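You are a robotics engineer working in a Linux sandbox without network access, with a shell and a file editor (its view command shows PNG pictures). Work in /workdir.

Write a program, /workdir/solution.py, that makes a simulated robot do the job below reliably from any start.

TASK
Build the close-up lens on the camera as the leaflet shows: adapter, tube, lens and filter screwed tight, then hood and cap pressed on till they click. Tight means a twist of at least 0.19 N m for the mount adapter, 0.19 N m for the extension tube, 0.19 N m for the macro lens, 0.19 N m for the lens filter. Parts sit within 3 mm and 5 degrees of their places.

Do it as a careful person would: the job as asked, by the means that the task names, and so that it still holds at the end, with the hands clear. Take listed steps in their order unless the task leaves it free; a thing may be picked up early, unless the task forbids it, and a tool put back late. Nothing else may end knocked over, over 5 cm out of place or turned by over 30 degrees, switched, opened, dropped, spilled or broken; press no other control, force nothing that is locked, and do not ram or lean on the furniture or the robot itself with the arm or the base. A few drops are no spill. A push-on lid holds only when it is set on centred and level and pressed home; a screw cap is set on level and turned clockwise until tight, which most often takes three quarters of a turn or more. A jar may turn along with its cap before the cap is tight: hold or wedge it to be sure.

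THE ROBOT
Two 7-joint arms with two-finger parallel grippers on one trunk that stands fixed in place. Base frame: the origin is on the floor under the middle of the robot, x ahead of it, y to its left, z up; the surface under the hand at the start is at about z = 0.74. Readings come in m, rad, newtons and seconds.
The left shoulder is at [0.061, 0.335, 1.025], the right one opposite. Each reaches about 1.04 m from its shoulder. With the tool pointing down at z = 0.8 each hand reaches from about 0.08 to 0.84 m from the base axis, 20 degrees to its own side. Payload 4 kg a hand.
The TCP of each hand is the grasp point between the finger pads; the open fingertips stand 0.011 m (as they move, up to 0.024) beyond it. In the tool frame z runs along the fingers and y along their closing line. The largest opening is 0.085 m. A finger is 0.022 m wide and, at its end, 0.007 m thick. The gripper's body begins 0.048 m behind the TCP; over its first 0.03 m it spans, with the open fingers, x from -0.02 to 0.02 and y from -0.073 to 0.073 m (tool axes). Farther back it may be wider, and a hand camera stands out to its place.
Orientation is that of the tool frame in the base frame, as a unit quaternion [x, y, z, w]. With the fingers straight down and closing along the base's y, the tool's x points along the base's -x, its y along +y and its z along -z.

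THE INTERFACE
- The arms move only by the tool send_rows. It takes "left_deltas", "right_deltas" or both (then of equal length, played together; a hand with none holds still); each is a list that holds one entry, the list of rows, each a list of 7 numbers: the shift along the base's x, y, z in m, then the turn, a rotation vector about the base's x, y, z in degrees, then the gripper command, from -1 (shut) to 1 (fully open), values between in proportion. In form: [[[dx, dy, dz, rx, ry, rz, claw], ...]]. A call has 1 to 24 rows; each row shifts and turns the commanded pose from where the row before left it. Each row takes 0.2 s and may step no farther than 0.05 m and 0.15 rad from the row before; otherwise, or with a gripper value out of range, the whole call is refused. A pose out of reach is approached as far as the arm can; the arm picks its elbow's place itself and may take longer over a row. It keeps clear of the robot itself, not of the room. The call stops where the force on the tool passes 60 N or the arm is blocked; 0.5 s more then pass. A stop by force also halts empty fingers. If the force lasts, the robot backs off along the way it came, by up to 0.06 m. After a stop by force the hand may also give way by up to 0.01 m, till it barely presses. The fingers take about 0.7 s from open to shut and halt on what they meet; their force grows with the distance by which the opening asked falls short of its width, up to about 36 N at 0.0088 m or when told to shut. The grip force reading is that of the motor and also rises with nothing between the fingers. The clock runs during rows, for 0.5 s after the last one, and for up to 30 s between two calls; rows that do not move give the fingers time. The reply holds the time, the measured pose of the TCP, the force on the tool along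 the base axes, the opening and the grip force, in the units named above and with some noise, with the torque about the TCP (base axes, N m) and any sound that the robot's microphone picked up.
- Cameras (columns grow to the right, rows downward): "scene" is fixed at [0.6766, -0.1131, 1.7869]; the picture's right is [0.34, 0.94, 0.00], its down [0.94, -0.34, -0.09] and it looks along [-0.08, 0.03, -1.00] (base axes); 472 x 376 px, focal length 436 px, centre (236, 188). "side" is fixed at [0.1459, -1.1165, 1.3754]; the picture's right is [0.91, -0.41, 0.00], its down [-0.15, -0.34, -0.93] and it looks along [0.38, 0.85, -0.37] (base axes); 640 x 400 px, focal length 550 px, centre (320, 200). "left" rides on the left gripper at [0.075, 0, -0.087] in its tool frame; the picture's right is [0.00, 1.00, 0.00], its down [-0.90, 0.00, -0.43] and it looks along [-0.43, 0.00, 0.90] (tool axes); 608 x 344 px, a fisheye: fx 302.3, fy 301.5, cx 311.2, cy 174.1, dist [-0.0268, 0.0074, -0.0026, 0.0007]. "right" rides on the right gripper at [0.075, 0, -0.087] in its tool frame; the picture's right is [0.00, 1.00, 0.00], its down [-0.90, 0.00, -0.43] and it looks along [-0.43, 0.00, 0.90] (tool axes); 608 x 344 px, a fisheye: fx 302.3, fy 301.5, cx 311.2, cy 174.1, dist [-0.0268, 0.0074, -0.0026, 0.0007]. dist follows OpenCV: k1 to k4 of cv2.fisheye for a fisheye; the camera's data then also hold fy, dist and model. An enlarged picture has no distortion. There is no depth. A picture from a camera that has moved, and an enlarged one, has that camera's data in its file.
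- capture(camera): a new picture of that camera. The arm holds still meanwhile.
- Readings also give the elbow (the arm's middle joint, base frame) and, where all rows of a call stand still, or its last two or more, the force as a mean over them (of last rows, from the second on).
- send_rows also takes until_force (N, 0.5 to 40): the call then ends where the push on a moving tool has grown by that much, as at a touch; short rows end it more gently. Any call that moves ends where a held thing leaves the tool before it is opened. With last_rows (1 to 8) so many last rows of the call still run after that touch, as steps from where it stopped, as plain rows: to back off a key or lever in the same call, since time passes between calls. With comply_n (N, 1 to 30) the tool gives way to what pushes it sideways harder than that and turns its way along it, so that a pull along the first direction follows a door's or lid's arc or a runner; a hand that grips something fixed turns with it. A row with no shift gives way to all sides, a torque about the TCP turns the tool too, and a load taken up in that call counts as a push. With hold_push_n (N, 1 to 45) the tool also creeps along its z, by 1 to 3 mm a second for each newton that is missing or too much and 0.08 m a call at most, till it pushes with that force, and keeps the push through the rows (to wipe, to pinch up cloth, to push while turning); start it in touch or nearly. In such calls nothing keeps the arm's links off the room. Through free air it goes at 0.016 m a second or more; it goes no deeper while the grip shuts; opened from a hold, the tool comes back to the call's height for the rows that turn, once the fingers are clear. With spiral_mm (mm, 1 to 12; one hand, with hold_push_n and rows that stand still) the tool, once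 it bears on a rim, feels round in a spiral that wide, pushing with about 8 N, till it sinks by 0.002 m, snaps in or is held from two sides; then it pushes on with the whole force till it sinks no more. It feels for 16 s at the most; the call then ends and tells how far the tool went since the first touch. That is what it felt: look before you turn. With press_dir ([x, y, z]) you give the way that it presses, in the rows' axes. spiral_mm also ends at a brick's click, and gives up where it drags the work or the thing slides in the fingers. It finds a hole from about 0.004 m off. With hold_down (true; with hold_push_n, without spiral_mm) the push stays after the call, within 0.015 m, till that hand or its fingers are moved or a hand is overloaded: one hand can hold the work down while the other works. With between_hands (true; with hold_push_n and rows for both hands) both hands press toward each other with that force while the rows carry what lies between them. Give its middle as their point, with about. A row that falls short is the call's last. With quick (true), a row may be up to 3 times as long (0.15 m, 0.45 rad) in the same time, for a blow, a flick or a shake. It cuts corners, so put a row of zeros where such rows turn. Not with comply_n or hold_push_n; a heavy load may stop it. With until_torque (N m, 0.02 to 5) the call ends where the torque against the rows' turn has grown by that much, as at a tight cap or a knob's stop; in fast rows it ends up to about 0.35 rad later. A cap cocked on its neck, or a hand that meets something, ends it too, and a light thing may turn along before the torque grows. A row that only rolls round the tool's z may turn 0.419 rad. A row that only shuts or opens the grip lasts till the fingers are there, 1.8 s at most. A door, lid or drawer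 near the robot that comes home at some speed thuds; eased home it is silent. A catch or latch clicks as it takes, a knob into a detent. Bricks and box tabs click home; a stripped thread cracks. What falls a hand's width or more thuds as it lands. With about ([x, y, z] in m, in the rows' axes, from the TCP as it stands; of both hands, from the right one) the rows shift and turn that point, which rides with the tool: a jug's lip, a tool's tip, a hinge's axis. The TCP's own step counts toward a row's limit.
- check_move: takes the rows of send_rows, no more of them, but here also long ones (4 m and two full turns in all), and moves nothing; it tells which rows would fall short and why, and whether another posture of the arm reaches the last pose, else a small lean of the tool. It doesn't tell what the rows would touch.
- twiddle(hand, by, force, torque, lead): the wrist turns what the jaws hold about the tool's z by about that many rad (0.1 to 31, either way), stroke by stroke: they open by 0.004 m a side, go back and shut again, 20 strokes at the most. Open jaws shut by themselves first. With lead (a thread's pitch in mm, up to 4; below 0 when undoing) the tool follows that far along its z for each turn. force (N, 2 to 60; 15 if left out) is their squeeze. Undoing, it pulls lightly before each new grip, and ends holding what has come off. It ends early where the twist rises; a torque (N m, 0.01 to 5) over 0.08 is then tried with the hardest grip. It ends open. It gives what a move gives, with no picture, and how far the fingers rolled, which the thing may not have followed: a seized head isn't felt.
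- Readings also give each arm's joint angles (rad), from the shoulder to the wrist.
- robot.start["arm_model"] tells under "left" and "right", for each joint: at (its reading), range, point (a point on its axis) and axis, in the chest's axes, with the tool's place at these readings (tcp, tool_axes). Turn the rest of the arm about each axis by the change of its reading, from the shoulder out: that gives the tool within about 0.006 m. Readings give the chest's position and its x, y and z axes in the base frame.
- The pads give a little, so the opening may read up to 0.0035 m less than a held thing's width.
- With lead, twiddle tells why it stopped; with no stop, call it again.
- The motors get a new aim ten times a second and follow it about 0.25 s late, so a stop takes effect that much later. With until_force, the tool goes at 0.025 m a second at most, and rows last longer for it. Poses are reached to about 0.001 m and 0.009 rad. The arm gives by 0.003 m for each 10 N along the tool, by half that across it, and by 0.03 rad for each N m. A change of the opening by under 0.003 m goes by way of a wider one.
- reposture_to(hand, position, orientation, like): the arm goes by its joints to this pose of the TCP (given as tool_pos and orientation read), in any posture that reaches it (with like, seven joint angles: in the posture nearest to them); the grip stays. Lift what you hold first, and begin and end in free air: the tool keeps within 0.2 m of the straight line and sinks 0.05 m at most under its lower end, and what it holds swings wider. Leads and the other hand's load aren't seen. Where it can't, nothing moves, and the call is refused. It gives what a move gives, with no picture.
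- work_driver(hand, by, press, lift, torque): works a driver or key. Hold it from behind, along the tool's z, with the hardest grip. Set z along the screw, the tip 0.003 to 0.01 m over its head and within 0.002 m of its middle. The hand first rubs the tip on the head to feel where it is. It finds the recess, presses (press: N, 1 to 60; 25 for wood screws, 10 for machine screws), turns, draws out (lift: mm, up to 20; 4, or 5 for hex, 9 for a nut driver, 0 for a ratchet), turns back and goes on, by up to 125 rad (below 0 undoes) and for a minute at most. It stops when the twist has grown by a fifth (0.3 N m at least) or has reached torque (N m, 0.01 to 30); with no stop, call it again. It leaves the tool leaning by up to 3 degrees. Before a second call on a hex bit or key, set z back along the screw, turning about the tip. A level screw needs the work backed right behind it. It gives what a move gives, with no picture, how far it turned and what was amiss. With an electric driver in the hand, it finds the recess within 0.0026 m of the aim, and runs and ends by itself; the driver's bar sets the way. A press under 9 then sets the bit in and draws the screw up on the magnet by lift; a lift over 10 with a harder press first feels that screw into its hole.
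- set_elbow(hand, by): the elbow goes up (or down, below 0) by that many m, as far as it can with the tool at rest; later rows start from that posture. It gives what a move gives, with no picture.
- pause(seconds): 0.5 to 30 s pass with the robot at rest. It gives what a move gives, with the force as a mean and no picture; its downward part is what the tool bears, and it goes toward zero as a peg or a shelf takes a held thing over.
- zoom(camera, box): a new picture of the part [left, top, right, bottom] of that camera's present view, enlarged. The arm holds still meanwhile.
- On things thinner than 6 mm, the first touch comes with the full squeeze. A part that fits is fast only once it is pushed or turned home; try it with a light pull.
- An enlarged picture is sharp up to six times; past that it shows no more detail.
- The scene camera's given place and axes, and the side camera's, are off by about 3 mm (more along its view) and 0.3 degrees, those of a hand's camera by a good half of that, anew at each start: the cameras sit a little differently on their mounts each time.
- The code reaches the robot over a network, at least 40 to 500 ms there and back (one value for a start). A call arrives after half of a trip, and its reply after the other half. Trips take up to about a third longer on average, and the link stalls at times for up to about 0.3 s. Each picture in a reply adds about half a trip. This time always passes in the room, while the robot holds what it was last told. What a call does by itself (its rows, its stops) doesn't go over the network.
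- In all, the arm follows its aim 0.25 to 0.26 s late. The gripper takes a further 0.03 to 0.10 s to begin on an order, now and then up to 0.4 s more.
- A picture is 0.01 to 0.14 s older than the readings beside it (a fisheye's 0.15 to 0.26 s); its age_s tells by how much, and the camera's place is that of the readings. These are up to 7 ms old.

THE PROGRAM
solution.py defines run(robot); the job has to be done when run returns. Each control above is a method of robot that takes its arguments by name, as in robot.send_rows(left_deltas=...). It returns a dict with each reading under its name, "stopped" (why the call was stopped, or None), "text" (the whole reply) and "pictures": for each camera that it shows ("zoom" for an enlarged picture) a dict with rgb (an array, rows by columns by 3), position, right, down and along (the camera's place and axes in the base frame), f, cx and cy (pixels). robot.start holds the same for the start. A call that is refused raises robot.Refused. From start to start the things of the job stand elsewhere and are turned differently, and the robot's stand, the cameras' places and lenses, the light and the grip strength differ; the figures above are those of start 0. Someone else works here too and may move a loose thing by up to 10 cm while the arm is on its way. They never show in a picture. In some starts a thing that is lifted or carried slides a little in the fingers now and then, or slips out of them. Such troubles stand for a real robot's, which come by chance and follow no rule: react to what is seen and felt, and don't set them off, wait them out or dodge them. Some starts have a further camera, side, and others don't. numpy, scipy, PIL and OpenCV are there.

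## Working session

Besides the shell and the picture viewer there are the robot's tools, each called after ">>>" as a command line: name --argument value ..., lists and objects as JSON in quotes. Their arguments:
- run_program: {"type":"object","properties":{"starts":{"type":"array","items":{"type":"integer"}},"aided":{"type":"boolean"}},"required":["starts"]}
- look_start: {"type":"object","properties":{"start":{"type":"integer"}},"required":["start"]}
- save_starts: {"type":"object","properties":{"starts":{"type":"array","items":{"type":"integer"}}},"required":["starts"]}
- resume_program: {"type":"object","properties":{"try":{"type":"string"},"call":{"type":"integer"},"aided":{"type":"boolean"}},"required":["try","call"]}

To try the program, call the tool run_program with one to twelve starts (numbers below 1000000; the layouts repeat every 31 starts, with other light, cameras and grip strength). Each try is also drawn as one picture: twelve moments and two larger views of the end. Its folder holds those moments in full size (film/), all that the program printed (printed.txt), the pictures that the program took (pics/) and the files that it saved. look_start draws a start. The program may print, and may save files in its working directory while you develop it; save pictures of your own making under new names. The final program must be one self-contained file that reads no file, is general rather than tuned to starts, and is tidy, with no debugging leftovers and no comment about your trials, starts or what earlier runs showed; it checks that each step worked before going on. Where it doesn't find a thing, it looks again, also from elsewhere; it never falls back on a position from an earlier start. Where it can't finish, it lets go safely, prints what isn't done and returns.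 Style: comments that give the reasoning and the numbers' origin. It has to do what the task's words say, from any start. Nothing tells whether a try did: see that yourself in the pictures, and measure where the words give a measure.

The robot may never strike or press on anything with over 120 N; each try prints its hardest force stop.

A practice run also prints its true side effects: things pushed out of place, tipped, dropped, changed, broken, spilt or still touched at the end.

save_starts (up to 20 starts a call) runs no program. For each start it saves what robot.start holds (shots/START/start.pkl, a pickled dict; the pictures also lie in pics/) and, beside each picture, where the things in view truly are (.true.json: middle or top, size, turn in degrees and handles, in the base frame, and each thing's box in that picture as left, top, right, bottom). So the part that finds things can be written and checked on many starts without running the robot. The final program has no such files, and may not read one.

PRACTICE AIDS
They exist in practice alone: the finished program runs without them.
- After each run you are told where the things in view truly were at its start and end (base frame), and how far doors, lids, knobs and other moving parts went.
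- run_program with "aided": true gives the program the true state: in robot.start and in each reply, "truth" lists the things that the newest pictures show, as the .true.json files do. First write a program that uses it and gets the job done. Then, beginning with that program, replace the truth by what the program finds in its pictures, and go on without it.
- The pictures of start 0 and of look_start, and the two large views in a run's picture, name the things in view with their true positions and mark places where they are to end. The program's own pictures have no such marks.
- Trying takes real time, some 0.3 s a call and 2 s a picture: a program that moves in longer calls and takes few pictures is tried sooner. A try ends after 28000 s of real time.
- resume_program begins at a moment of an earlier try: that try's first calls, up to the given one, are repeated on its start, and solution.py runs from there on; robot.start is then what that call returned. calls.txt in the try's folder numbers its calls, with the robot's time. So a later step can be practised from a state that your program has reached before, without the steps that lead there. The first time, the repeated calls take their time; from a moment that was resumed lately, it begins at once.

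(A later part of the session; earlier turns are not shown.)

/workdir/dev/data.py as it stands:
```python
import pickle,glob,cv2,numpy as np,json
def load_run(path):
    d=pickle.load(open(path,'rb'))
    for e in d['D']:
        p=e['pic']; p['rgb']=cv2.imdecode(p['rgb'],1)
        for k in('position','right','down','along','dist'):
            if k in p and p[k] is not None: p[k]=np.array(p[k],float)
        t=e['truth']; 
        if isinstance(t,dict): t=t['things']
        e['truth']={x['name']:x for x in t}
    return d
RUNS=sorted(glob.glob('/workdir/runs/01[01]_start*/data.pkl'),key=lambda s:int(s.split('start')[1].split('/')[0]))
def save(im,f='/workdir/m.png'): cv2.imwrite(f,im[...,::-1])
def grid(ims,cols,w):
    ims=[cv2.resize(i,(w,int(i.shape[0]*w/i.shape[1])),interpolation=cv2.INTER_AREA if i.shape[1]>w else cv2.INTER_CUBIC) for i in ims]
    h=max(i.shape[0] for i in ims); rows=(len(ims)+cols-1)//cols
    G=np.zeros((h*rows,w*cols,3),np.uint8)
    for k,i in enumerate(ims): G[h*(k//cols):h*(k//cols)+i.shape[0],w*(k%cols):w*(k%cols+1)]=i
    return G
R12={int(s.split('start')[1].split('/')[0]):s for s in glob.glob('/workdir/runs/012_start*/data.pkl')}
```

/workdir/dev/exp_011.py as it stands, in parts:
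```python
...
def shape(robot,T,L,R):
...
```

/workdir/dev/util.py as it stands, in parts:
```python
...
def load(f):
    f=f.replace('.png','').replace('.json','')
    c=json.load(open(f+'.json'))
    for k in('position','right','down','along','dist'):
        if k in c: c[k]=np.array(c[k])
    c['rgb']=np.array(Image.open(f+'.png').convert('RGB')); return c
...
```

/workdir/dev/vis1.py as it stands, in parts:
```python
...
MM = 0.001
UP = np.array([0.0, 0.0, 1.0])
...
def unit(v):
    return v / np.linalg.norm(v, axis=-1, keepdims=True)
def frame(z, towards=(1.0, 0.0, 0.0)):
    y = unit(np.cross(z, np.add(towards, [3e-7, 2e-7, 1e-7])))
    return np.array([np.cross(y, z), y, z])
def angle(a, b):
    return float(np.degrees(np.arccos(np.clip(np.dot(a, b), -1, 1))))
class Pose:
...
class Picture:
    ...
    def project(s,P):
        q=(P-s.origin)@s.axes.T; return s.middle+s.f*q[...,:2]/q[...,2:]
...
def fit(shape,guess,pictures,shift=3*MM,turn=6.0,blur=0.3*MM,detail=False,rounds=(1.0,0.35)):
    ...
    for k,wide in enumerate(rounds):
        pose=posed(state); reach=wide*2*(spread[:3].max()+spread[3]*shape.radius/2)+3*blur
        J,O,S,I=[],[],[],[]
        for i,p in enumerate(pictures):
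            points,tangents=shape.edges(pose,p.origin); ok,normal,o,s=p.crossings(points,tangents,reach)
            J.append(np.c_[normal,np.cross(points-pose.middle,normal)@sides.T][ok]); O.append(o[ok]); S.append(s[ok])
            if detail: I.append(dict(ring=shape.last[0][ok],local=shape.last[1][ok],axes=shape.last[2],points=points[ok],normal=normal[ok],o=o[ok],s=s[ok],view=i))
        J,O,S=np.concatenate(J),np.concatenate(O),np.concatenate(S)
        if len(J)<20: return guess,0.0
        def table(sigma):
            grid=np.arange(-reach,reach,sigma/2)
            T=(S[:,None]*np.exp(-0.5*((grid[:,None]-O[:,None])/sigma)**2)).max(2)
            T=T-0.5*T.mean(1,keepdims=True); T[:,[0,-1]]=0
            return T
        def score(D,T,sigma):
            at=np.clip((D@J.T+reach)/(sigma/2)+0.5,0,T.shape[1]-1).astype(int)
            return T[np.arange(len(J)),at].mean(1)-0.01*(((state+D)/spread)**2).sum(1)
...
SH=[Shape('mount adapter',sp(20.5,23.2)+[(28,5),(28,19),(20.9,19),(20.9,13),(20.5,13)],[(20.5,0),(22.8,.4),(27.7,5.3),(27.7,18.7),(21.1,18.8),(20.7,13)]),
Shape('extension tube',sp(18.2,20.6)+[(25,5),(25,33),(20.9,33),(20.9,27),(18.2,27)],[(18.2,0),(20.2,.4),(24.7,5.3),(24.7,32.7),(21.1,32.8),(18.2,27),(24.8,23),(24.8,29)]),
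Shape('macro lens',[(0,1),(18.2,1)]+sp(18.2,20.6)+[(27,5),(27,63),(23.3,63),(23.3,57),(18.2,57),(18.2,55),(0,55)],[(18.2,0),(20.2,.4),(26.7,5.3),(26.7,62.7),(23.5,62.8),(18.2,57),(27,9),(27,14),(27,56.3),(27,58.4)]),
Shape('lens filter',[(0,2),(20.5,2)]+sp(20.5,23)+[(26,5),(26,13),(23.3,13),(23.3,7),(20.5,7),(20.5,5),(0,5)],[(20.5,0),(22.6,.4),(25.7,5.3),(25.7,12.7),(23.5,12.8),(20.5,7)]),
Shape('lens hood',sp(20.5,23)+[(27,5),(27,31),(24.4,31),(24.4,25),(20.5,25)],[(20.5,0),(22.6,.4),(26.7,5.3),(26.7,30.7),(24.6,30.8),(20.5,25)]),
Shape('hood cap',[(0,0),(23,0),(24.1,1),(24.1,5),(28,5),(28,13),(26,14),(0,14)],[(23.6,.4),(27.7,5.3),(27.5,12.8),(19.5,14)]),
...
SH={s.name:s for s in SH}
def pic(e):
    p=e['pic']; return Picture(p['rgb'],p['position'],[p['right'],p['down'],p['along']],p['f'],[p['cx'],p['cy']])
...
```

```bash
cd /workdir; cat dev/exp_012.py
```

```text
import numpy as np, cv2, pickle, time, os
from scipy.spatial.transform import Rotation as Rot
np.set_printoptions(precision=4,suppress=True,linewidth=200)
DOWN=Rot.from_quat([0,1,0,0])
def down(yaw): return Rot.from_euler('z',yaw,degrees=True)*DOWN
def project(c,P):
    d=np.atleast_2d(P)-c['position']
    x,y,z=d@c['right'],d@c['down'],d@c['along']
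    if c.get('model')=='fisheye':
        r=np.hypot(x,y)+1e-12; th=np.arctan2(r,z); k=c['dist']
        td=th*(1+k[0]*th**2+k[1]*th**4+k[2]*th**6+k[3]*th**8)
        return np.stack([c['cx']+c['f']*td*x/r,c['cy']+c['fy']*td*y/r],-1)
    return np.stack([c['cx']+c['f']*x/z,c['cy']+c.get('fy',c['f'])*y/z],-1)
class Arm:
    def __init__(s,robot,name):
        s.robot=robot; s.name=name; s.last=robot.start
        s.sync(); s.claw=1.0
    def sync(s):
        s.p=np.array(s.last[s.name+'_tool_pos']); s.R=Rot.from_quat(s.last[s.name+'_orientation'])
    def g(s,k): return np.array(s.last[s.name+'_'+k])
    def rows(s,rows,**kw):
        s.last=s.robot.send_rows(**{s.name+'_deltas':[[list(map(float,r)) for r in rows]]},**kw)
        s.sync()
        return s.last
    def go(s,p=None,R=None,claw=None,step=0.04,rstep=0.14,still=0,**kw):
        p=s.p if p is None else np.array(p); R=s.R if R is None else R
        if claw is not None: s.claw=claw
        while True:
            d=p-s.p; rv=(R*s.R.inv()).as_rotvec()
            n=int(max(1,np.ceil(np.linalg.norm(d)/step),np.ceil(np.linalg.norm(rv)/rstep)))
            m=min(n,24-still)
            r=s.rows([[*(d/n),*np.degrees(rv/n),s.claw]]*m+[[0,0,0,0,0,0,s.claw]]*still,**kw)
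            if m==n or r['stopped']: return r
    def say(s,tag=''):
        print(tag,'t',s.last['time'],'p',s.p,'tilt',np.round(np.degrees(np.arccos(min(1,-s.R.apply([0,0,1])[2]))),2),'yaw',np.round((s.R*DOWN.inv()).as_euler('zyx',degrees=True)[0],1),'F',s.g('force'),'M',s.g('moment'),'w',s.g('grip_width'),'gf',s.g('gripper_force'),'j7',s.g('joint angles')[6],'stop',s.last['stopped'])
def truth(r):
    t=r['truth']
    if isinstance(t,dict): t=t['things']
    return {x['name']:x for x in t}
def zoom_on(robot,cam,ref,P,half):
    u,v=project(ref,P)[0]
    H,W=ref['rgb'].shape[:2]
    hh=half*H/W
    box=[max(0,u-half),max(0,v-hh),min(W,u+half),min(H,v+hh)]
    return robot.zoom(camera=cam,box=[int(round(b)) for b in box])
def extra(r): return [l for l in r['text'].split('\n') if not l.startswith(('left_','right_','chest','time'))]
def tr(r,n):
    t=truth(r).get(n); return t and (t['centre'],t['yaw'],t['tilt'],t['foot_top_z'])
SH={'left':np.array([.06,.33,1.0247]),'right':np.array([.06,-.33,1.0247])}
NAMES=['mount adapter','extension tube','macro lens','lens filter','lens hood','hood cap']
H=dict(zip(NAMES,(.019,.033,.063,.013,.031,.014)))
D=[]
def keep(r,tag,A=None):
    for k,p in r['pictures'].items():
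        p=dict(p); p['rgb']=cv2.imencode('.png',p['rgb'])[1]
        D.append(dict(tag=tag,pic=p,truth=r['truth'],hand=A and A.name,p=A and A.p,q=A and A.R.as_quat(),w=A and A.g('grip_width')))
    return r
def snap(robot,A,tag,box=[191,64,431,304]): return keep(robot.zoom(camera=A.name,box=box),tag,A)
def see(robot,A,n):
    for cam in (A.name,'scene','side'):
        r=robot.capture(camera=cam)
        if n in truth(r): return truth(r)[n]
def RX(d): return Rot.from_euler('x',d,degrees=True)
def RY(d): return Rot.from_euler('y',d,degrees=True)
def lean_to(A,c,deg,yaw=None):
    d=c[:2]-SH[A.name][:2]; az=np.arctan2(d[1],d[0])
    return Rot.from_rotvec(np.radians(deg)*np.array([np.sin(az),-np.cos(az),0]))*down(np.degrees(az) if yaw is None else yaw)
def pick(robot,A,n,s,R,d=0.0,lift=True):
    z=R.apply([0,0,1])
    for k in range(3):
        t=see(robot,A,n); c=np.array(t['centre']); p=np.array([c[0],c[1],t['foot_top_z'][0]+s])+(d-0.020)*z
        if A.p[2]<0.87: A.go([A.p[0],A.p[1],0.88])
        A.go([p[0]-0.06*z[0],p[1]-0.06*z[1],0.88],R,claw=0.75); A.go(p-0.06*z,R,step=0.025,still=2); snap(robot,A,'hover:'+n,A and [191,44,431,284])
        if np.linalg.norm(np.array(see(robot,A,n)['centre'])-c)>0.003: continue
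        r=A.go(p,R,step=0.01,until_force=5,still=2)
        c2=np.array(truth(snap(robot,A,'at:'+n))[n]['centre'])
        if np.linalg.norm(c2-c)<0.003: break
        print('moved',c,c2)
    A.rows([[0,0,0,0,0,0,-1]]); A.claw=-1; A.say('shut '+n)
    if lift: A.go([A.p[0],A.p[1],0.87],still=2); snap(robot,A,'held:'+n); A.say('lifted')
    return p
def both(robot,L,R,pl,Rl,pr,Rr):
    n=1
    for A,p,Q in((L,pl,Rl),(R,pr,Rr)): n=max(n,int(np.ceil(np.linalg.norm(p-A.p)/0.045)),int(np.ceil((Q*A.R.inv()).magnitude()/0.14)))
    rows={A.name+'_deltas':[[[*map(float,(p-A.p)/n),*map(float,np.degrees((Q*A.R.inv()).as_rotvec())/n),A.claw]]*n+[[0,0,0,0,0,0,A.claw]]] for A,p,Q in((L,np.array(pl),Rl),(R,np.array(pr),Rr))}
    L.last=R.last=robot.send_rows(**rows); L.sync(); R.sync()
def park(robot,L,R): both(robot,L,R,[0.35,0.45,1.08],down(30),[0.35,-0.45,1.08],down(-30))
def survey(robot,T,L,R):
    park(robot,L,R); r=keep(robot.capture(camera='scene'),'scene'); b=np.array(T['lens parts board']['centre'])
    for dx,dy in((0,-.2),(0,.2),(-.2,-.15),(-.2,.15)): keep(zoom_on(robot,'scene',r['pictures']['scene'],b+[dx,dy,0],110),'scenezoom')
    for x in (0.48,0.62):
        both(robot,L,R,[x,0.19,1.08],DOWN,[x,-0.19,1.08],DOWN)
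        for A in(L,R): keep(robot.zoom(camera=A.name,box=[121,0,501,344]),'survey',A)
    park(robot,L,R)
def calib(robot,T,L,R):
    m=np.array(T['lens parts board']['centre'])+[-.003,.001,.035]
    for A,sg in((L,1),(R,-1)):
        for yaw,back,extra_ in((0,.09,0),(0,.03,20),(90,.03,0),(180,.03,0),(180,.09,20),(90,.09,0)):
            for lean in range(0,30,2):
                Q=lean_to(A,m,lean,sg*yaw); z=Q.apply([0,0,1]); p=m-back*z
                if np.linalg.norm(p-0.3095*z-SH[A.name])<0.715: break
            Q=lean_to(A,m,max(lean,extra_),sg*yaw); z=Q.apply([0,0,1]); p=m-(back+.015)*z
            A.go(p,Q,still=2); snap(robot,A,'calib',[191,44,431,284]); A.say('calib')
        A.go(A.p+[-.05,0,.05]); park(robot,L,R)
def handle(robot,T,L,R):
    n=NAMES[0]; L.go([0.35,0.4,1.05]); pick(robot,R,n,0.008,DOWN,lift=False); p0=R.p.copy()
    for d in([0,0,.03],[.04,0,.002],[0,-.04,.002],[0,.04,.002]):
        R.go(p0+d,step=0.002,until_force=5); R.say('pull %s'%d); t=truth(snap(robot,R,'pull')); print('   ',t[n],t.get('lens parts board'))
        if not R.last['stopped']: break
        R.go(p0,step=0.005)
    R.rows([[0,0,0,0,0,0,0.7]]); R.claw=.7; R.go(R.p+[0,0,.08])
    calib(robot,T,L,R)
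def clicks(robot,T,L,R):
    L.go([0.35,0.4,1.05])
    for n,base,s,d in(('lens hood','lens filter',0.02,0.008),('hood cap','lens hood',0.0095,0.003)):
        c=np.array(T[n]['centre']); Q=lean_to(R,c,14); R.go([0.68,-0.18,0.95],Q); z=Q.apply([0,0,1])
        pick(robot,R,n,s,Q,d); t=see(robot,R,base); top=np.array([*t['centre'][:2],t['foot_top_z'][1]])
        p=top+[0,0,s]+(d-.02)*z
        R.go([p[0],p[1],0.87],Q); R.go(p+[0,0,.004],Q,step=.015,still=2); snap(robot,R,'over:'+n); R.say('over'); print(p)
        r=R.rows([[0,0,-0.002,0,0,0,-1]]*8,until_force=3); R.say('touch'); print('   ',extra(r)[1:],tr(r,n),tr(r,base))
        r=R.rows([[0,0,0,0,0,0,0.75]]); R.claw=.75; R.go(R.p-.03*z,still=2); r=snap(robot,R,'seated:'+n); print('released',tr(r,n),tr(r,base))
        ztop=truth(r)[n]['foot_top_z'][1]
        R.go([*top[:2],ztop+.03],DOWN,claw=0.08 if n=='lens hood' else -0.3,still=4); R.say('above'); snap(robot,R,'above:'+n)
        r=R.rows([[0,0,-0.002,0,0,0,R.claw]]*10,until_force=3); R.say('touch'); print('   ',tr(r,n))
        for f in (5,8,11,14,17,20,24,28,33,38):
            r=R.rows([[0,0,0,0,0,0,R.claw]]*4,hold_push_n=f); R.say('press%d'%f); print('    ',extra(r)[1:],tr(r,n),tr(r,base))
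            if r.get('heard'): break
        R.go(R.p+[0,0,.03]); R.go(claw=.75,still=4); r=snap(robot,R,'pressed:'+n); print(tr(r,n),tr(r,base)); R.go([R.p[0],R.p[1],.9])
def flip(robot,T,L,R,n,spot):
    c=np.array(T[n]['centre']); A,B,sg=(L,R,1) if c[1]>0 else (R,L,-1)
    for lean in range(0,30,2):
        Q=lean_to(A,c,lean); z=Q.apply([0,0,1])
        if np.linalg.norm(c-0.33*z-SH[A.name])<0.715: break
    if lean or T[n]['tilt']: return
    s=max(.007,H[n]-.02); pick(robot,A,n,s,down(sg*90) if 0 else DOWN)
    Qa=RX(-sg*90)*down(sg*90); Qb=RX(sg*90)*down(0); c=np.array([.45,0,.97]); za=Qa.apply([0,0,1])
    pa=c+(H[n]/2-s-.02)*za; pb=c-(H[n]/2-max(.002,H[n]-.025)-.02)*za
    A.go([.45,sg*.1,.97],down(sg*60)); A.go(pa,Qa,still=2); A.say('offer'); print(A.g('joint angles'))
    B.go(pb+.08*za,Qb,claw=.75,still=2); B.say('ready'); print(B.g('joint angles')); r=snap(robot,B,'offer:'+n,[191,44,431,284]); print(tr(r,n),c)
    B.go(pb,Qb,step=.01,until_force=5,still=2); B.say('around'); print(pb,extra(B.last)); r=snap(robot,B,'around:'+n); robot.capture(camera='scene')
    if A.g('grip_width')>.04:
        B.rows([[0,0,0,0,0,0,-1]]); B.claw=-1; B.say('took'); A.last=B.last; A.say('giver')
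    A.rows([[0,0,0,0,0,0,.75]]); A.claw=.75; A.go(A.p-.1*za,step=.02); A.say('left it'); B.go(still=2); r=snap(robot,B,'heldflipped:'+n); print(tr(r,n))
    A.go([.35,sg*.45,1.08],down(sg*30))
    B.go([*spot,.9],DOWN); z=.74+max(.002,H[n]-.025)+.02; B.go([*spot,z+.006],DOWN,step=.03); r=B.rows([[0,0,-.002,0,0,0,-1]]*8,until_force=3); B.say('put')
    B.rows([[0,0,0,0,0,0,.75]]); B.claw=.75; B.go(still=2); r=snap(robot,B,'flipped_at:'+n); print(tr(r,n))
    B.go(B.p+[0,0,.06],still=2); snap(robot,B,'flipped:'+n,[191,44,431,284]); B.go(R=down(-sg*80),still=2); snap(robot,B,'flipped:'+n,[191,44,431,284])
    B.go(B.p+[0,0,.05]); park(robot,L,R); return True
def flips(names):
    def f(robot,T,L,R):
        park(robot,L,R); b=T['lens parts board']['centre']; k=0
        for n in names:
            if flip(robot,T,L,R,n,[b[0]-.21,(-.12,0.,.12)[k]]): k+=1
            if k==2: break
        survey(robot,T,L,R)
    return f
def lays(names):
    def f(robot,T,L,R):
        park(robot,L,R); b=T['lens parts board']['centre']
        for k,n in enumerate(names):
            c=np.array(T[n]['centre']); A,sg=(L,1) if c[1]>0 else (R,-1)
            Q=RY(-45)*down(sg*180); A.go([.5,sg*.25,1.0],down(sg*90)); A.go([c[0]-.1,c[1],.98],Q); s=H[n]/2+.004
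            pick(robot,A,n,s,Q,.006)
            W=Rot.from_euler('z',sg*90,degrees=True)*RY(90); Q2=W*Q; z=Q2.apply([0,0,1]); spot=np.array([b[0]-.22+.0*k,(.08,-.08)[k]*sg,.74+.028])
            A.go([.45,sg*.15,.95],down(sg*200)); p=spot+(.006-.02)*z; A.go(p+[0,0,.08],Q2); A.say('above'); print(A.g('joint angles'))
            A.go(p+[0,0,.006],Q2,step=.03); r=A.rows([[0,0,-.002,0,0,0,-1]]*8,until_force=3); A.say('laid'); print(tr(r,n))
            A.rows([[0,0,0,0,0,0,.75]]); A.claw=.75; A.go(still=2); r=snap(robot,A,'lying_at:'+n); print(tr(r,n))
            A.go(A.p-.06*z,still=2); r=snap(robot,A,'lying:'+n,[191,44,431,284]); print(tr(r,n)); r=robot.pause(seconds=3); print(see(robot,A,n))
            A.go(A.p+[0,0,.1]); A.go([.45,sg*.2,1.0],down(sg*180)); A.go(R=down(sg*90)); park(robot,L,R)
        survey(robot,T,L,R)
    return f
def calsur(robot,T,L,R): survey(robot,T,L,R); calib(robot,T,L,R)
def run(robot):
    import sys,traceback
    sys.stdout=open('log.txt','w',buffering=1)
    T=truth(robot.start)
    for k in('scene','side'):
        if len(T)<8 and k in robot.start['pictures']: T.update(truth(robot.capture(camera=k)))
    L=Arm(robot,'left'); R=Arm(robot,'right')
    b=np.array(T['lens parts board']['centre']); a=(np.array(T['mount adapter']['centre'])-b)[:2]*1000
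    a_,t_,l_,f_,h_,c_=NAMES
    modes={(41,-293):handle,(46,-294):handle,(-108,-70):clicks,(-80,158):flips([a_,c_]),(49,-186):flips([t_,f_,c_]),(-28,-240):flips([h_,c_,a_]),(-155,-97):flips([l_,h_]),(139,-126):flips([t_,l_]),
       (21,168):lays([l_]),(-99,-101):flips([f_,a_]),(-150,-162):calsur,(0,-239):calsur,(144,-81):lays([l_,h_])}
    mode=modes[min(modes,key=lambda k:np.linalg.norm(a-k))]
    try: mode(robot,T,L,R)
    except Exception: traceback.print_exc(file=sys.stdout)
    pickle.dump(dict(T=T,D=D),open('data.pkl','wb'))
```

```bash
cd /workdir; cat dev/t1.py; cat > /tmp/a.py <<'E'
import sys; sys.path.insert(0,'dev')
from data import *
d=load_run(R12[16]); print(d['T'])
for e in d['D']: print(e['tag'],e['hand'],e['pic']['rgb'].shape,round(e['pic']['f']),list(e['truth']))
print(d['D'][3]['pic'].keys())
E
python3 /tmp/a.py
```

```text
import sys,time; sys.path.insert(0,'/workdir/dev')
from data import *; from vis1 import *
ims=[]
want=[('at:mount adapter',4),('held:mount adapter',29),('held:extension tube',14),('around:extension tube',25),('held:macro lens',25),('around:macro lens',24),('held:lens filter',6),('around:lens filter',6),('held:lens hood',24),('around:lens hood',24),('held:hood cap',29),('around:hood cap',16)]
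for t,s in want:
    e=[e for e in load_run(R12[s])['D'] if e['tag']==t][0]; n=t.split(':')[1]; c=np.array(e['truth'][n]['centre'])
    ax=UP if not t.startswith('around') else Rotation.from_quat(e['q']).apply(UP)
    t0=time.time(); pose,q=fit(SH[n],Pose(c,ax),[pic(e)]); print(t,pose,(pose.middle-c).round(4),round(angle(ax,pose.axis),1),round(q,2),round(time.time()-t0,2))
    ims.append(draw(SH[n],pose,pic(e),0.00016,500))
save(grid(ims,4,500))
{'mount adapter': {'name': 'mount adapter', 'centre': [0.622, -0.26, 0.76], 'size': [0.056, 0.056, 0.019], 'yaw': 158.0, 'tilt': 0, 'foot_top_z': [0.751, 0.77]}, 'extension tube': {'name': 'extension tube', 'centre': [0.515, 0.166, 0.763], 'size': [0.05, 0.05, 0.033], 'yaw': 9.0, 'tilt': 23, 'foot_top_z': [0.737, 0.789]}, 'macro lens': {'name': 'macro lens', 'centre': [0.741, -0.117, 0.782], 'size': [0.054, 0.054, 0.063], 'yaw': -3.0, 'tilt': 0, 'foot_top_z': [0.751, 0.814]}, 'lens filter': {'name': 'lens filter', 'centre': [0.725, 0.103, 0.757], 'size': [0.052, 0.052, 0.013], 'yaw': -166.0, 'tilt': 0, 'foot_top_z': [0.751, 0.764]}, 'lens hood': {'name': 'lens hood', 'centre': [0.64, 0.108, 0.766], 'size': [0.054, 0.054, 0.031], 'yaw': 90.0, 'tilt': 0, 'foot_top_z': [0.751, 0.782]}, 'hood cap': {'name': 'hood cap', 'centre': [0.553, 0.033, 0.758], 'size': [0.056, 0.056, 0.014], 'yaw': -80.0, 'tilt': 0, 'foot_top_z': [0.751, 0.765]}, 'studio camera': {'name': 'studio camera', 'centre': [0.659, -0.008, 0.775], 'size': [0.126, 0.092, 0.049], 'yaw': -90.0, 'tilt': 0, 'foot_top_z': [0.751, 0.8]}, 'lens parts board': {'name': 'lens parts board', 'centre': [0.65, -0.02, 0.761], 'size': [0.6, 0.24, 0.042], 'yaw': -90.0, 'tilt': 0, 'foot_top_z': [0.74, 0.782]}}
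hover:lens hood left (608, 608, 3) 669 ['mount adapter', 'extension tube', 'macro lens', 'lens filter', 'lens hood', 'hood cap', 'studio camera', 'lens parts board', 'close-up lens leaflet', 'red t-shirt']
hover:lens hood left (608, 608, 3) 669 ['mount adapter', 'extension tube', 'macro lens', 'lens filter', 'lens hood', 'hood cap', 'studio camera', 'lens parts board', 'yellow t-shirt', 'red t-shirt', 'close-up lens leaflet']
at:lens hood left (608, 608, 3) 669 ['mount adapter', 'extension tube', 'macro lens', 'lens filter', 'lens hood', 'hood cap', 'studio camera', 'lens parts board', 'yellow t-shirt', 'red t-shirt']
held:lens hood left (608, 608, 3) 669 ['mount adapter', 'extension tube', 'macro lens', 'lens filter', 'lens hood', 'hood cap', 'studio camera', 'lens parts board', 'yellow t-shirt', 'red t-shirt']
offer:lens hood right (608, 608, 3) 669 ['mount adapter', 'extension tube', 'macro lens', 'lens filter', 'lens hood', 'hood cap', 'studio camera', 'lens parts board']
around:lens hood right (608, 608, 3) 669 ['mount adapter', 'extension tube', 'macro lens', 'lens filter', 'lens hood', 'hood cap', 'studio camera', 'lens parts board']
heldflipped:lens hood right (608, 608, 3) 669 ['mount adapter', 'extension tube', 'macro lens', 'lens filter', 'lens hood', 'hood cap', 'studio camera', 'lens parts board']
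flipped_at:lens hood right (608, 608, 3) 669 ['mount adapter', 'extension tube', 'macro lens', 'lens filter', 'lens hood', 'hood cap', 'lens parts board', 'studio camera', 'yellow t-shirt']
flipped:lens hood right (608, 608, 3) 669 ['mount adapter', 'extension tube', 'macro lens', 'lens filter', 'lens hood', 'hood cap', 'lens parts board', 'studio camera', 'yellow t-shirt']
flipped:lens hood right (608, 608, 3) 669 ['mount adapter', 'extension tube', 'macro lens', 'lens filter', 'lens hood', 'hood cap', 'lens parts board', 'studio camera', 'yellow t-shirt']
hover:hood cap left (608, 608, 3) 669 ['mount adapter', 'extension tube', 'macro lens', 'lens filter', 'lens hood', 'hood cap', 'studio camera', 'lens parts board', 'close-up lens leaflet', 'red t-shirt']
at:hood cap left (608, 608, 3) 669 ['mount adapter', 'extension tube', 'macro lens', 'lens filter', 'lens hood', 'hood cap', 'studio camera', 'lens parts board', 'close-up lens leaflet', 'red t-shirt']
held:hood cap left (608, 608, 3) 669 ['mount adapter', 'extension tube', 'macro lens', 'lens filter', 'lens hood', 'hood cap', 'studio camera', 'lens parts board', 'close-up lens leaflet', 'red t-shirt']
offer:hood cap right (608, 608, 3) 669 ['mount adapter', 'extension tube', 'macro lens', 'lens filter', 'lens hood', 'hood cap', 'studio camera', 'lens parts board']
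around:hood cap right (608, 608, 3) 669 ['mount adapter', 'extension tube', 'macro lens', 'lens filter', 'lens hood', 'hood cap', 'studio camera', 'lens parts board']
heldflipped:hood cap right (608, 608, 3) 669 ['mount adapter', 'extension tube', 'macro lens', 'lens filter', 'lens hood', 'hood cap', 'studio camera', 'lens parts board']
flipped_at:hood cap right (608, 608, 3) 669 ['mount adapter', 'extension tube', 'macro lens', 'lens filter', 'lens hood', 'hood cap', 'lens parts board', 'studio camera', 'yellow t-shirt']
flipped:hood cap right (608, 608, 3) 669 ['mount adapter', 'extension tube', 'macro lens', 'lens filter', 'lens hood', 'hood cap', 'studio camera', 'lens parts board', 'yellow t-shirt']
flipped:hood cap right (608, 608, 3) 669 ['mount adapter', 'extension tube', 'macro lens', 'lens filter', 'lens hood', 'hood cap', 'studio camera', 'lens parts board', 'yellow t-shirt']
scene None (376, 472, 3) 464 ['mount adapter', 'extension tube', 'macro lens', 'lens filter', 'lens hood', 'hood cap', 'yellow t-shirt', 'red t-shirt']
scenezoom None (376, 472, 3) 991 ['mount adapter', 'extension tube', 'macro lens', 'lens filter', 'lens hood', 'hood cap', 'yellow t-shirt', 'red t-shirt']
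scenezoom None (376, 472, 3) 996 ['mount adapter', 'extension tube', 'macro lens', 'lens filter', 'lens hood', 'hood cap', 'yellow t-shirt', 'red t-shirt']
scenezoom None (376, 472, 3) 991 ['mount adapter', 'extension tube', 'macro lens', 'lens filter', 'lens hood', 'hood cap', 'yellow t-shirt', 'red t-shirt']
scenezoom None (376, 472, 3) 991 ['mount adapter', 'extension tube', 'macro lens', 'lens filter', 'lens hood', 'hood cap', 'yellow t-shirt', 'red t-shirt']
survey left (608, 608, 3) 350 ['mount adapter', 'extension tube', 'macro lens', 'lens filter', 'lens hood', 'hood cap', 'studio camera', 'lens parts board']
survey right (608, 608, 3) 350 ['mount adapter', 'extension tube', 'macro lens', 'lens filter', 'lens hood', 'hood cap', 'studio camera', 'lens parts board']
survey left (608, 608, 3) 350 ['mount adapter', 'extension tube', 'macro lens', 'lens filter', 'lens hood', 'hood cap', 'studio camera', 'lens parts board', 'close-up lens leaflet']
survey right (608, 608, 3) 350 ['mount adapter', 'extension tube', 'macro lens', 'lens filter', 'lens hood', 'hood cap', 'studio camera', 'lens parts board', 'close-up lens leaflet']
dict_keys(['position', 'right', 'down', 'along', 'f', 'cx', 'cy', 'age_s', 'rgb'])
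```

```bash
cd /workdir; cat > dev/ba.py <<'E'
import sys,time; sys.path.insert(0,'/workdir/dev')
from data import *; import vis1; from vis1 import *
import scipy.sparse as sp_, scipy.sparse.linalg as sl
np.set_printoptions(precision=2,suppress=True,linewidth=200)
H={n:s.height for n,s in SH.items()}
obs=[]
for path in RUNS+list(R12.values()):
    d=load_run(path); b=np.array(d['T']['lens parts board']['centre']) if 'lens parts board' in d['T'] else None
    for k,e in enumerate(d['D']):
        if not e.get('hand') or e['tag'] in('wide','scene','scenezoom','pull') or e['pic']['rgb'].shape[0]!=608: continue
        p=pic(e); tag=e['tag'].split(':')
        for n,t in e['truth'].items():
            if n not in SH or n=='studio camera': continue
            c=np.array(t['centre']); dist=np.linalg.norm(c-p.origin); uv=p.project(c)
            mine=len(tag)>1 and tag[1]==n
            if not mine and (uv.min()<70 or uv.max()>538 or uv[1]>400 or dist>0.33): continue
            if t['tilt'] in(0,180) and t['foot_top_z'][0]<0.752:
                ax=UP*(1 if t['tilt']==0 else -1); c[2]=(0.751 if t['foot_top_z'][0]>.745 else 0.74)+H[n]/2; kind='rest'
                if mine and tag[0] in('over','seated'): continue
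            elif mine and tag[0] in('held','heldflipped','around','offer','over'):
                ax=Rotation.from_quat(e['q']).apply(UP)*(-1 if tag[0] in('held','over') else 1); kind='held'
                if tag[0]=='over': ax=UP
                if abs(angle(ax,UP)-t['tilt'])>4: continue
            else: continue
            pose,q,I,dd=fit(SH[n],Pose(c,ax),[p],shift=2*MM,turn=0.5 if kind=='rest' else 3,detail=True) if 1 else 0
            if q<0.45: continue
            obs.append(dict(run=path,hand=e['hand'],n=n,key=(path,n,tuple(t['centre']),kind),c=c,ax=ax,kind=kind,pose=pose,I=I[0],d=dd,origin=p.origin,axes=p.axes,tag=tag[0],dist=dist,q=q,f=p.f,k=k))
    print(path,len(obs),flush=True)
pickle.dump(obs,open('/tmp/obs.pkl','wb'))
E
sed -i 's/if len(J)<20: return guess,0.0/if len(J)<20: return (guess,0.0,None,None) if detail else (guess,0.0)/' dev/vis1.py; time python3 dev/ba.py | tail -3
```

```text
/workdir/runs/012_start8/data.pkl 189
/workdir/runs/012_start24/data.pkl 206
/workdir/runs/012_start16/data.pkl 224
real	0m17.795s
user	0m17.443s
sys	0m0.408s
```

```bash
cd /workdir; cat > /tmp/a.py <<'E'
import sys; sys.path.insert(0,'dev')
from data import *
d=load_run(RUNS[3]); print(RUNS)
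for e in d['D']: print(e['tag'],e.get('hand'),e['pic']['rgb'].shape,round(e['pic']['f']),e['pic']['position'],list(e))
E
python3 /tmp/a.py
```

```text
['/workdir/runs/011_start1/data.pkl', '/workdir/runs/010_start2/data.pkl', '/workdir/runs/010_start3/data.pkl', '/workdir/runs/011_start5/data.pkl', '/workdir/runs/011_start7/data.pkl', '/workdir/runs/010_start9/data.pkl', '/workdir/runs/011_start10/data.pkl', '/workdir/runs/010_start12/data.pkl', '/workdir/runs/010_start13/data.pkl', '/workdir/runs/011_start14/data.pkl', '/workdir/runs/011_start17/data.pkl', '/workdir/runs/010_start19/data.pkl', '/workdir/runs/010_start22/data.pkl', '/workdir/runs/011_start23/data.pkl', '/workdir/runs/010_start26/data.pkl', '/workdir/runs/011_start28/data.pkl', '/workdir/runs/010_start30/data.pkl']
scene None (376, 472, 3) 413 [0.2402 0.0033 1.7855] ['tag', 'pic', 'truth', 'hand', 'p', 'q']
wide left (344, 608, 3) 302 [0.4029 0.1899 1.1686] ['tag', 'pic', 'truth', 'hand', 'p', 'q']
survey left (608, 608, 3) 350 [0.4029 0.1901 1.1686] ['tag', 'pic', 'truth', 'hand', 'p', 'q']
wide right (344, 608, 3) 302 [ 0.407  -0.1879  1.1668] ['tag', 'pic', 'truth', 'hand', 'p', 'q']
survey right (608, 608, 3) 350 [ 0.407  -0.188   1.1667] ['tag', 'pic', 'truth', 'hand', 'p', 'q']
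wide left (344, 608, 3) 302 [0.547  0.1886 1.1652] ['tag', 'pic', 'truth', 'hand', 'p', 'q']
survey left (608, 608, 3) 350 [0.5469 0.1887 1.1654] ['tag', 'pic', 'truth', 'hand', 'p', 'q']
wide right (344, 608, 3) 302 [ 0.5412 -0.1912  1.1685] ['tag', 'pic', 'truth', 'hand', 'p', 'q']
survey right (608, 608, 3) 350 [ 0.5412 -0.1913  1.1685] ['tag', 'pic', 'truth', 'hand', 'p', 'q']
close:mount adapter left (608, 608, 3) 752 [0.3786 0.1489 0.9285] ['tag', 'pic', 'truth', 'hand', 'p', 'q']
close:mount adapter left (608, 608, 3) 752 [0.4315 0.0733 0.9112] ['tag', 'pic', 'truth', 'hand', 'p', 'q']
close:extension tube left (608, 608, 3) 752 [0.6225 0.2572 0.9469] ['tag', 'pic', 'truth', 'hand', 'p', 'q']
close:extension tube left (608, 608, 3) 752 [0.6739 0.1811 0.9279] ['tag', 'pic', 'truth', 'hand', 'p', 'q']
close:lens filter left (608, 608, 3) 752 [0.4909 0.2012 0.9246] ['tag', 'pic', 'truth', 'hand', 'p', 'q']
close:lens filter left (608, 608, 3) 752 [0.5406 0.127  0.9089] ['tag', 'pic', 'truth', 'hand', 'p', 'q']
close:lens hood left (608, 608, 3) 752 [0.6536 0.1196 0.9449] ['tag', 'pic', 'truth', 'hand', 'p', 'q']
close:lens hood left (608, 608, 3) 752 [0.7094 0.0435 0.9308] ['tag', 'pic', 'truth', 'hand', 'p', 'q']
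close:macro lens right (608, 608, 3) 752 [ 0.5708 -0.1758  0.974 ] ['tag', 'pic', 'truth', 'hand', 'p', 'q']
close:macro lens right (608, 608, 3) 752 [ 0.6234 -0.1021  0.957 ] ['tag', 'pic', 'truth', 'hand', 'p', 'q']
close:hood cap right (608, 608, 3) 752 [ 0.4665 -0.1284  0.9253] ['tag', 'pic', 'truth', 'hand', 'p', 'q']
close:hood cap right (608, 608, 3) 752 [ 0.519  -0.0649  0.9072] ['tag', 'pic', 'truth', 'hand', 'p', 'q']
close:studio camera right (608, 608, 3) 752 [ 0.5215 -0.0189  0.9618] ['tag', 'pic', 'truth', 'hand', 'p', 'q']
close:studio camera right (608, 608, 3) 752 [0.5695 0.0534 0.9435] ['tag', 'pic', 'truth', 'hand', 'p', 'q']
close:studio camera right (608, 608, 3) 752 [0.6664 0.0082 0.9462] ['tag', 'pic', 'truth', 'hand', 'p', 'q']
```

```bash
cd /workdir; sed -i 's/            if q<0.45: continue/            ALL.append((n,tag[0],round(q,2),round(dist,2)))\n            if q<0.3: continue/; s/^obs=\[\]/obs=[];ALL=[]/; s/shift=2\*MM/shift=2.5*MM/' dev/ba.py; cat >> dev/ba.py <<'E'
import collections
G=collections.defaultdict(list)
for n,t,q,d in ALL: G[n,t].append(q)
for k in sorted(G): print(k,len(G[k]),np.percentile(G[k],[0,25,50,100]))
E
python3 dev/ba.py | grep -v pkl
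```

```text
('extension tube', 'around') 2 [0.57 0.57 0.57 0.57]
('extension tube', 'at') 2 [0.62 0.63 0.64 0.65]
('extension tube', 'close') 16 [0.62 0.63 0.66 0.7 ]
('extension tube', 'flipped') 2 [0.54 0.54 0.55 0.55]
('extension tube', 'flipped_at') 1 [0.62 0.62 0.62 0.62]
('extension tube', 'held') 2 [0.63 0.65 0.66 0.69]
('extension tube', 'heldflipped') 2 [0.59 0.59 0.59 0.6 ]
('extension tube', 'hover') 2 [0.5  0.53 0.56 0.63]
('extension tube', 'offer') 2 [0.47 0.47 0.47 0.48]
('hood cap', 'around') 2 [0.63 0.64 0.66 0.68]
('hood cap', 'at') 3 [0.65 0.69 0.73 0.73]
('hood cap', 'close') 22 [0.67 0.74 0.78 0.82]
('hood cap', 'flipped') 4 [0.58 0.59 0.64 0.71]
('hood cap', 'flipped_at') 2 [0.65 0.67 0.7  0.74]
('hood cap', 'held') 2 [0.64 0.65 0.67 0.69]
('hood cap', 'heldflipped') 2 [0.61 0.61 0.61 0.62]
('hood cap', 'hover') 3 [0.7  0.7  0.7  0.72]
('hood cap', 'offer') 2 [0.63 0.65 0.67 0.7 ]
('hood cap', 'over') 1 [0.66 0.66 0.66 0.66]
('lens filter', 'above') 2 [0.09 0.11 0.13 0.17]
('lens filter', 'around') 1 [0.68 0.68 0.68 0.68]
('lens filter', 'at') 1 [0.77 0.77 0.77 0.77]
('lens filter', 'close') 24 [0.69 0.72 0.74 0.8 ]
('lens filter', 'held') 1 [0.74 0.74 0.74 0.74]
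('lens filter', 'heldflipped') 1 [0.65 0.65 0.65 0.65]
('lens filter', 'hover') 1 [0.74 0.74 0.74 0.74]
('lens filter', 'offer') 1 [0.73 0.73 0.73 0.73]
('lens filter', 'over') 2 [0.17 0.24 0.3  0.44]
('lens filter', 'pressed') 2 [0.12 0.13 0.14 0.16]
('lens filter', 'seated') 2 [0.18 0.2  0.21 0.25]
('lens hood', 'around') 2 [0.56 0.56 0.56 0.57]
('lens hood', 'at') 4 [0.61 0.62 0.63 0.68]
('lens hood', 'close') 28 [0.53 0.64 0.67 0.76]
('lens hood', 'flipped') 4 [0.45 0.46 0.48 0.52]
('lens hood', 'flipped_at') 2 [0.59 0.59 0.59 0.6 ]
('lens hood', 'held') 3 [0.65 0.66 0.67 0.68]
('lens hood', 'heldflipped') 2 [0.54 0.55 0.56 0.59]
('lens hood', 'hover') 5 [0.03 0.6  0.62 0.67]
('lens hood', 'lying') 1 [0. 0. 0. 0.]
('lens hood', 'lying_at') 1 [0. 0. 0. 0.]
('lens hood', 'offer') 2 [0.52 0.53 0.54 0.57]
('lens hood', 'over') 1 [0.62 0.62 0.62 0.62]
('macro lens', 'around') 1 [0.57 0.57 0.57 0.57]
('macro lens', 'at') 4 [0.66 0.7  0.76 0.81]
('macro lens', 'close') 20 [0.64 0.66 0.68 0.75]
('macro lens', 'flipped') 4 [0.58 0.6  0.62 0.64]
('macro lens', 'flipped_at') 2 [0.62 0.63 0.64 0.66]
('macro lens', 'held') 2 [0.59 0.61 0.63 0.67]
('macro lens', 'heldflipped') 2 [0.61 0.62 0.64 0.67]
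('macro lens', 'hover') 4 [0.64 0.66 0.67 0.69]
('macro lens', 'offer') 1 [0.58 0.58 0.58 0.58]
('mount adapter', 'around') 1 [0. 0. 0. 0.]
('mount adapter', 'at') 3 [0.62 0.66 0.69 0.72]
('mount adapter', 'close') 22 [0.44 0.53 0.56 0.7 ]
('mount adapter', 'flipped') 1 [0.57 0.57 0.57 0.57]
('mount adapter', 'held') 1 [0.75 0.75 0.75 0.75]
('mount adapter', 'heldflipped') 1 [0. 0. 0. 0.]
('mount adapter', 'hover') 3 [0.47 0.47 0.47 0.53]
('mount adapter', 'offer') 1 [0. 0. 0. 0.]
```

```bash
cd /workdir; cat > dev/ba2.py <<'E'
import sys; sys.path.insert(0,'/workdir/dev')
from data import *; from vis1 import *
import scipy.sparse as sp_, scipy.sparse.linalg as sl
np.set_printoptions(precision=2,suppress=True,linewidth=200)
obs=[o for o in pickle.load(open('/tmp/obs.pkl','rb')) if o['q']>0.42 and not(o['n']=='lens filter' and o['tag']=='over')]
idx={};prior=[]
def P(k,sig):
    if k not in idx: idx[k]=len(prior); prior.extend(sig)
    return idx[k]
rows=[];cols=[];vals=[];O=[];S=[];e0=[];N=0;meta=[]
for oi,o in enumerate(obs):
    I=o['I']; n=I['normal']; pts=I['points']; m=len(n); sh=SH[o['n']]
    # linearisation pose is that of last round: recover middle from points/local
    mid=(pts-I['local']@I['axes'])[0]; axis=I['axes'][2]; sides=frame(o['ax'])[:2]
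    a=P(o['key'],[.3e-3,.3e-3,.15e-3,.002,.002] if o['kind']=='rest' else [.4e-3]*3+[.03,.03])
    c=P((o['run'],o['hand']),[1.7e-3]*3+[.003]*3+[.003])
    base=n@(o['c']-mid)+np.cross(pts-mid,n)@np.cross(axis,o['ax'])
    Jp=np.c_[n,np.cross(pts-mid,n)@sides.T]
    ray=pts-o['origin']; lat=ray-(ray@o['axes'][2])[:,None]*o['axes'][2]
    Jc=np.c_[-n@o['axes'].T,-np.cross(ray,n)@o['axes'].T,(lat*n).sum(1)]
    loc=I['local'].copy(); loc[:,2]=0; rad=unit(loc)@I['axes']
    Jr=np.c_[(rad*n).sum(1),n@axis]; ri=np.array([P((o['n'],r),[.5e-3,.5e-3]) for r in I['ring']])
    for j in range(5): rows.append(N+np.arange(m)); cols.append(np.full(m,a+j)); vals.append(Jp[:,j])
    for j in range(7): rows.append(N+np.arange(m)); cols.append(np.full(m,c+j)); vals.append(Jc[:,j])
    for j in range(2): rows.append(N+np.arange(m)); cols.append(ri+j); vals.append(Jr[:,j])
    Jf=np.c_[n,np.cross(pts-mid,n)@frame(o['ax'])[:2].T]
    O.append(I['o']-base[:,None]); S.append(I['s']); e0.append(Jf@o['d']-base); N+=m; meta+=[(o['n'],r,oi) for r in I['ring']]
J=sp_.csr_matrix((np.concatenate(vals),(np.concatenate(rows),np.concatenate(cols)))); O=np.concatenate(O); S=np.concatenate(S); pred=np.concatenate(e0); prior=np.array(prior)
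for blur in [.6]*3+[.45]*4+[.3]*5+[.2]*8:
    b=blur*1e-3; e=O-pred[:,None]; W=S*np.exp(-.5*(e/b)**2); j=W.argmax(1); r=np.arange(N); w=W[r,j]/(.25e-3)**2/4
    x=sl.spsolve((J.T@sp_.diags(w)@J+sp_.diags(1/prior**2)).tocsc(),J.T@(w*O[r,j])); pred=J@x
print('rms',np.sqrt((w*(O[r,j]-pred)**2).sum()/w.sum())*1000,'mean W',W[r,j].mean())
Wm=W[r,j]; names=np.array([m[0] for m in meta]); rr=np.array([m[1] for m in meta])
for n,s in SH.items():
    if (n,0) not in idx: continue
    print(n)
    for k in list(range(len(s.rims)))+[-1]:
        if (n,k) in idx:
            sel=(names==n)&(rr==k); v=(s.rims[k]+[0,s.height/2] if k>=0 else np.array([s.flank,0]))*1000
            print('  ',k,v,'->',v+x[idx[n,k]:idx[n,k]+2]*1000,sel.sum(),Wm[sel].mean().round(2))
C=np.array([x[i:i+7] for k,i in idx.items() if len(k)==2 and k[1] in('left','right')]); print('cam mean',C.mean(0)*1000,'sd',C.std(0)*1000)
Q=np.array([x[i:i+5] for k,i in idx.items() if len(k)==4 and k[3]=='rest']); print('part mean',Q.mean(0)*1000,'sd',Q.std(0)*1000)
pickle.dump(dict(idx=idx,x=x),open('/tmp/ba.pkl','wb'))
E
python3 dev/ba2.py
```

```text
rms 0.10436449789784522 mean W 0.6499551842995579
mount adapter
   0 [20.5  0. ] -> [21.06 -0.38] 810 0.43
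   2 [27.7  5.3] -> [27.85  5.37] 604 0.45
   3 [27.7 18.7] -> [27.44 19.  ] 1438 0.62
   4 [21.1 18.8] -> [21.9  18.96] 1440 0.67
   5 [20.7 13. ] -> [20.8  12.63] 956 0.63
   -1 [28.  0.] -> [28.36 -0.  ] 72 0.41
extension tube
   0 [18.2  0. ] -> [18.8  -0.09] 937 0.62
   1 [20.2  0.4] -> [21.04  0.88] 432 0.6
   2 [24.7  5.3] -> [24.85  5.41] 865 0.62
   3 [24.7 32.7] -> [24.88 32.44] 1208 0.7
   4 [21.1 32.8] -> [21.55 32.06] 1163 0.58
   5 [18.2 27. ] -> [18.74 26.86] 1228 0.53
   6 [24.8 23. ] -> [25.09 22.91] 647 0.62
   7 [24.8 29. ] -> [25.07 29.1 ] 658 0.61
   -1 [25.  0.] -> [25.15 -0.  ] 218 0.49
macro lens
   0 [18.2  0. ] -> [18.39  1.35] 480 0.59
   1 [20.2  0.4] -> [19.91  0.66] 480 0.56
   2 [26.7  5.3] -> [26.9   6.09] 1038 0.53
   3 [26.7 62.7] -> [26.89 62.33] 1640 0.79
   4 [23.5 62.8] -> [23.99 62.81] 1440 0.79
   5 [18.2 57. ] -> [18.69 56.69] 1440 0.87
   6 [27.  9.] -> [27.24  7.89] 842 0.45
   7 [27. 14.] -> [27.3  13.12] 832 0.57
   8 [27.  56.3] -> [27.19 55.91] 842 0.69
   9 [27.  58.4] -> [27.16 58.43] 908 0.65
   -1 [27.  0.] -> [27.34  0.  ] 462 0.57
lens filter
   0 [20.5  0. ] -> [20.57 -0.12] 144 0.9
   1 [22.6  0.4] -> [22.84  0.87] 144 0.76
   2 [25.7  5.3] -> [26.09  5.19] 670 0.58
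   3 [25.7 12.7] -> [25.45 13.  ] 1356 0.71
   4 [23.5 12.8] -> [24.01 12.81] 1296 0.77
   5 [20.5  7. ] -> [20.76  6.7 ] 1296 0.9
   -1 [26.  0.] -> [26.25  0.  ] 60 0.66
lens hood
   0 [20.5  0. ] -> [20.81  0.26] 1534 0.6
   1 [22.6  0.4] -> [23.11  1.16] 583 0.45
   2 [26.7  5.3] -> [26.86  5.75] 1350 0.6
   3 [26.7 30.7] -> [26.83 30.74] 2160 0.61
   4 [24.6 30.8] -> [24.55 30.24] 2032 0.71
   5 [20.5 25. ] -> [20.74 25.  ] 2174 0.68
   -1 [27.  0.] -> [26.88 -0.  ] 320 0.62
hood cap
   0 [23.6  0.4] -> [24.02  0.75] 592 0.51
   1 [27.7  5.3] -> [27.72  4.79] 1200 0.58
   2 [27.5 12.8] -> [27.71 12.82] 1704 0.65
   3 [19.5 14. ] -> [19.99 13.7 ] 1488 0.74
   -1 [28.  0.] -> [28.13 -0.  ] 90 0.61
cam mean [ 0.01  0.2   0.71 -0.3   0.32  0.25  0.29] sd [1.24 1.09 1.88 1.89 1.74 1.02 1.05]
part mean [-0.07  0.02 -0.   -0.01 -0.14] sd [0.54 0.51 0.09 0.37 0.41]
```

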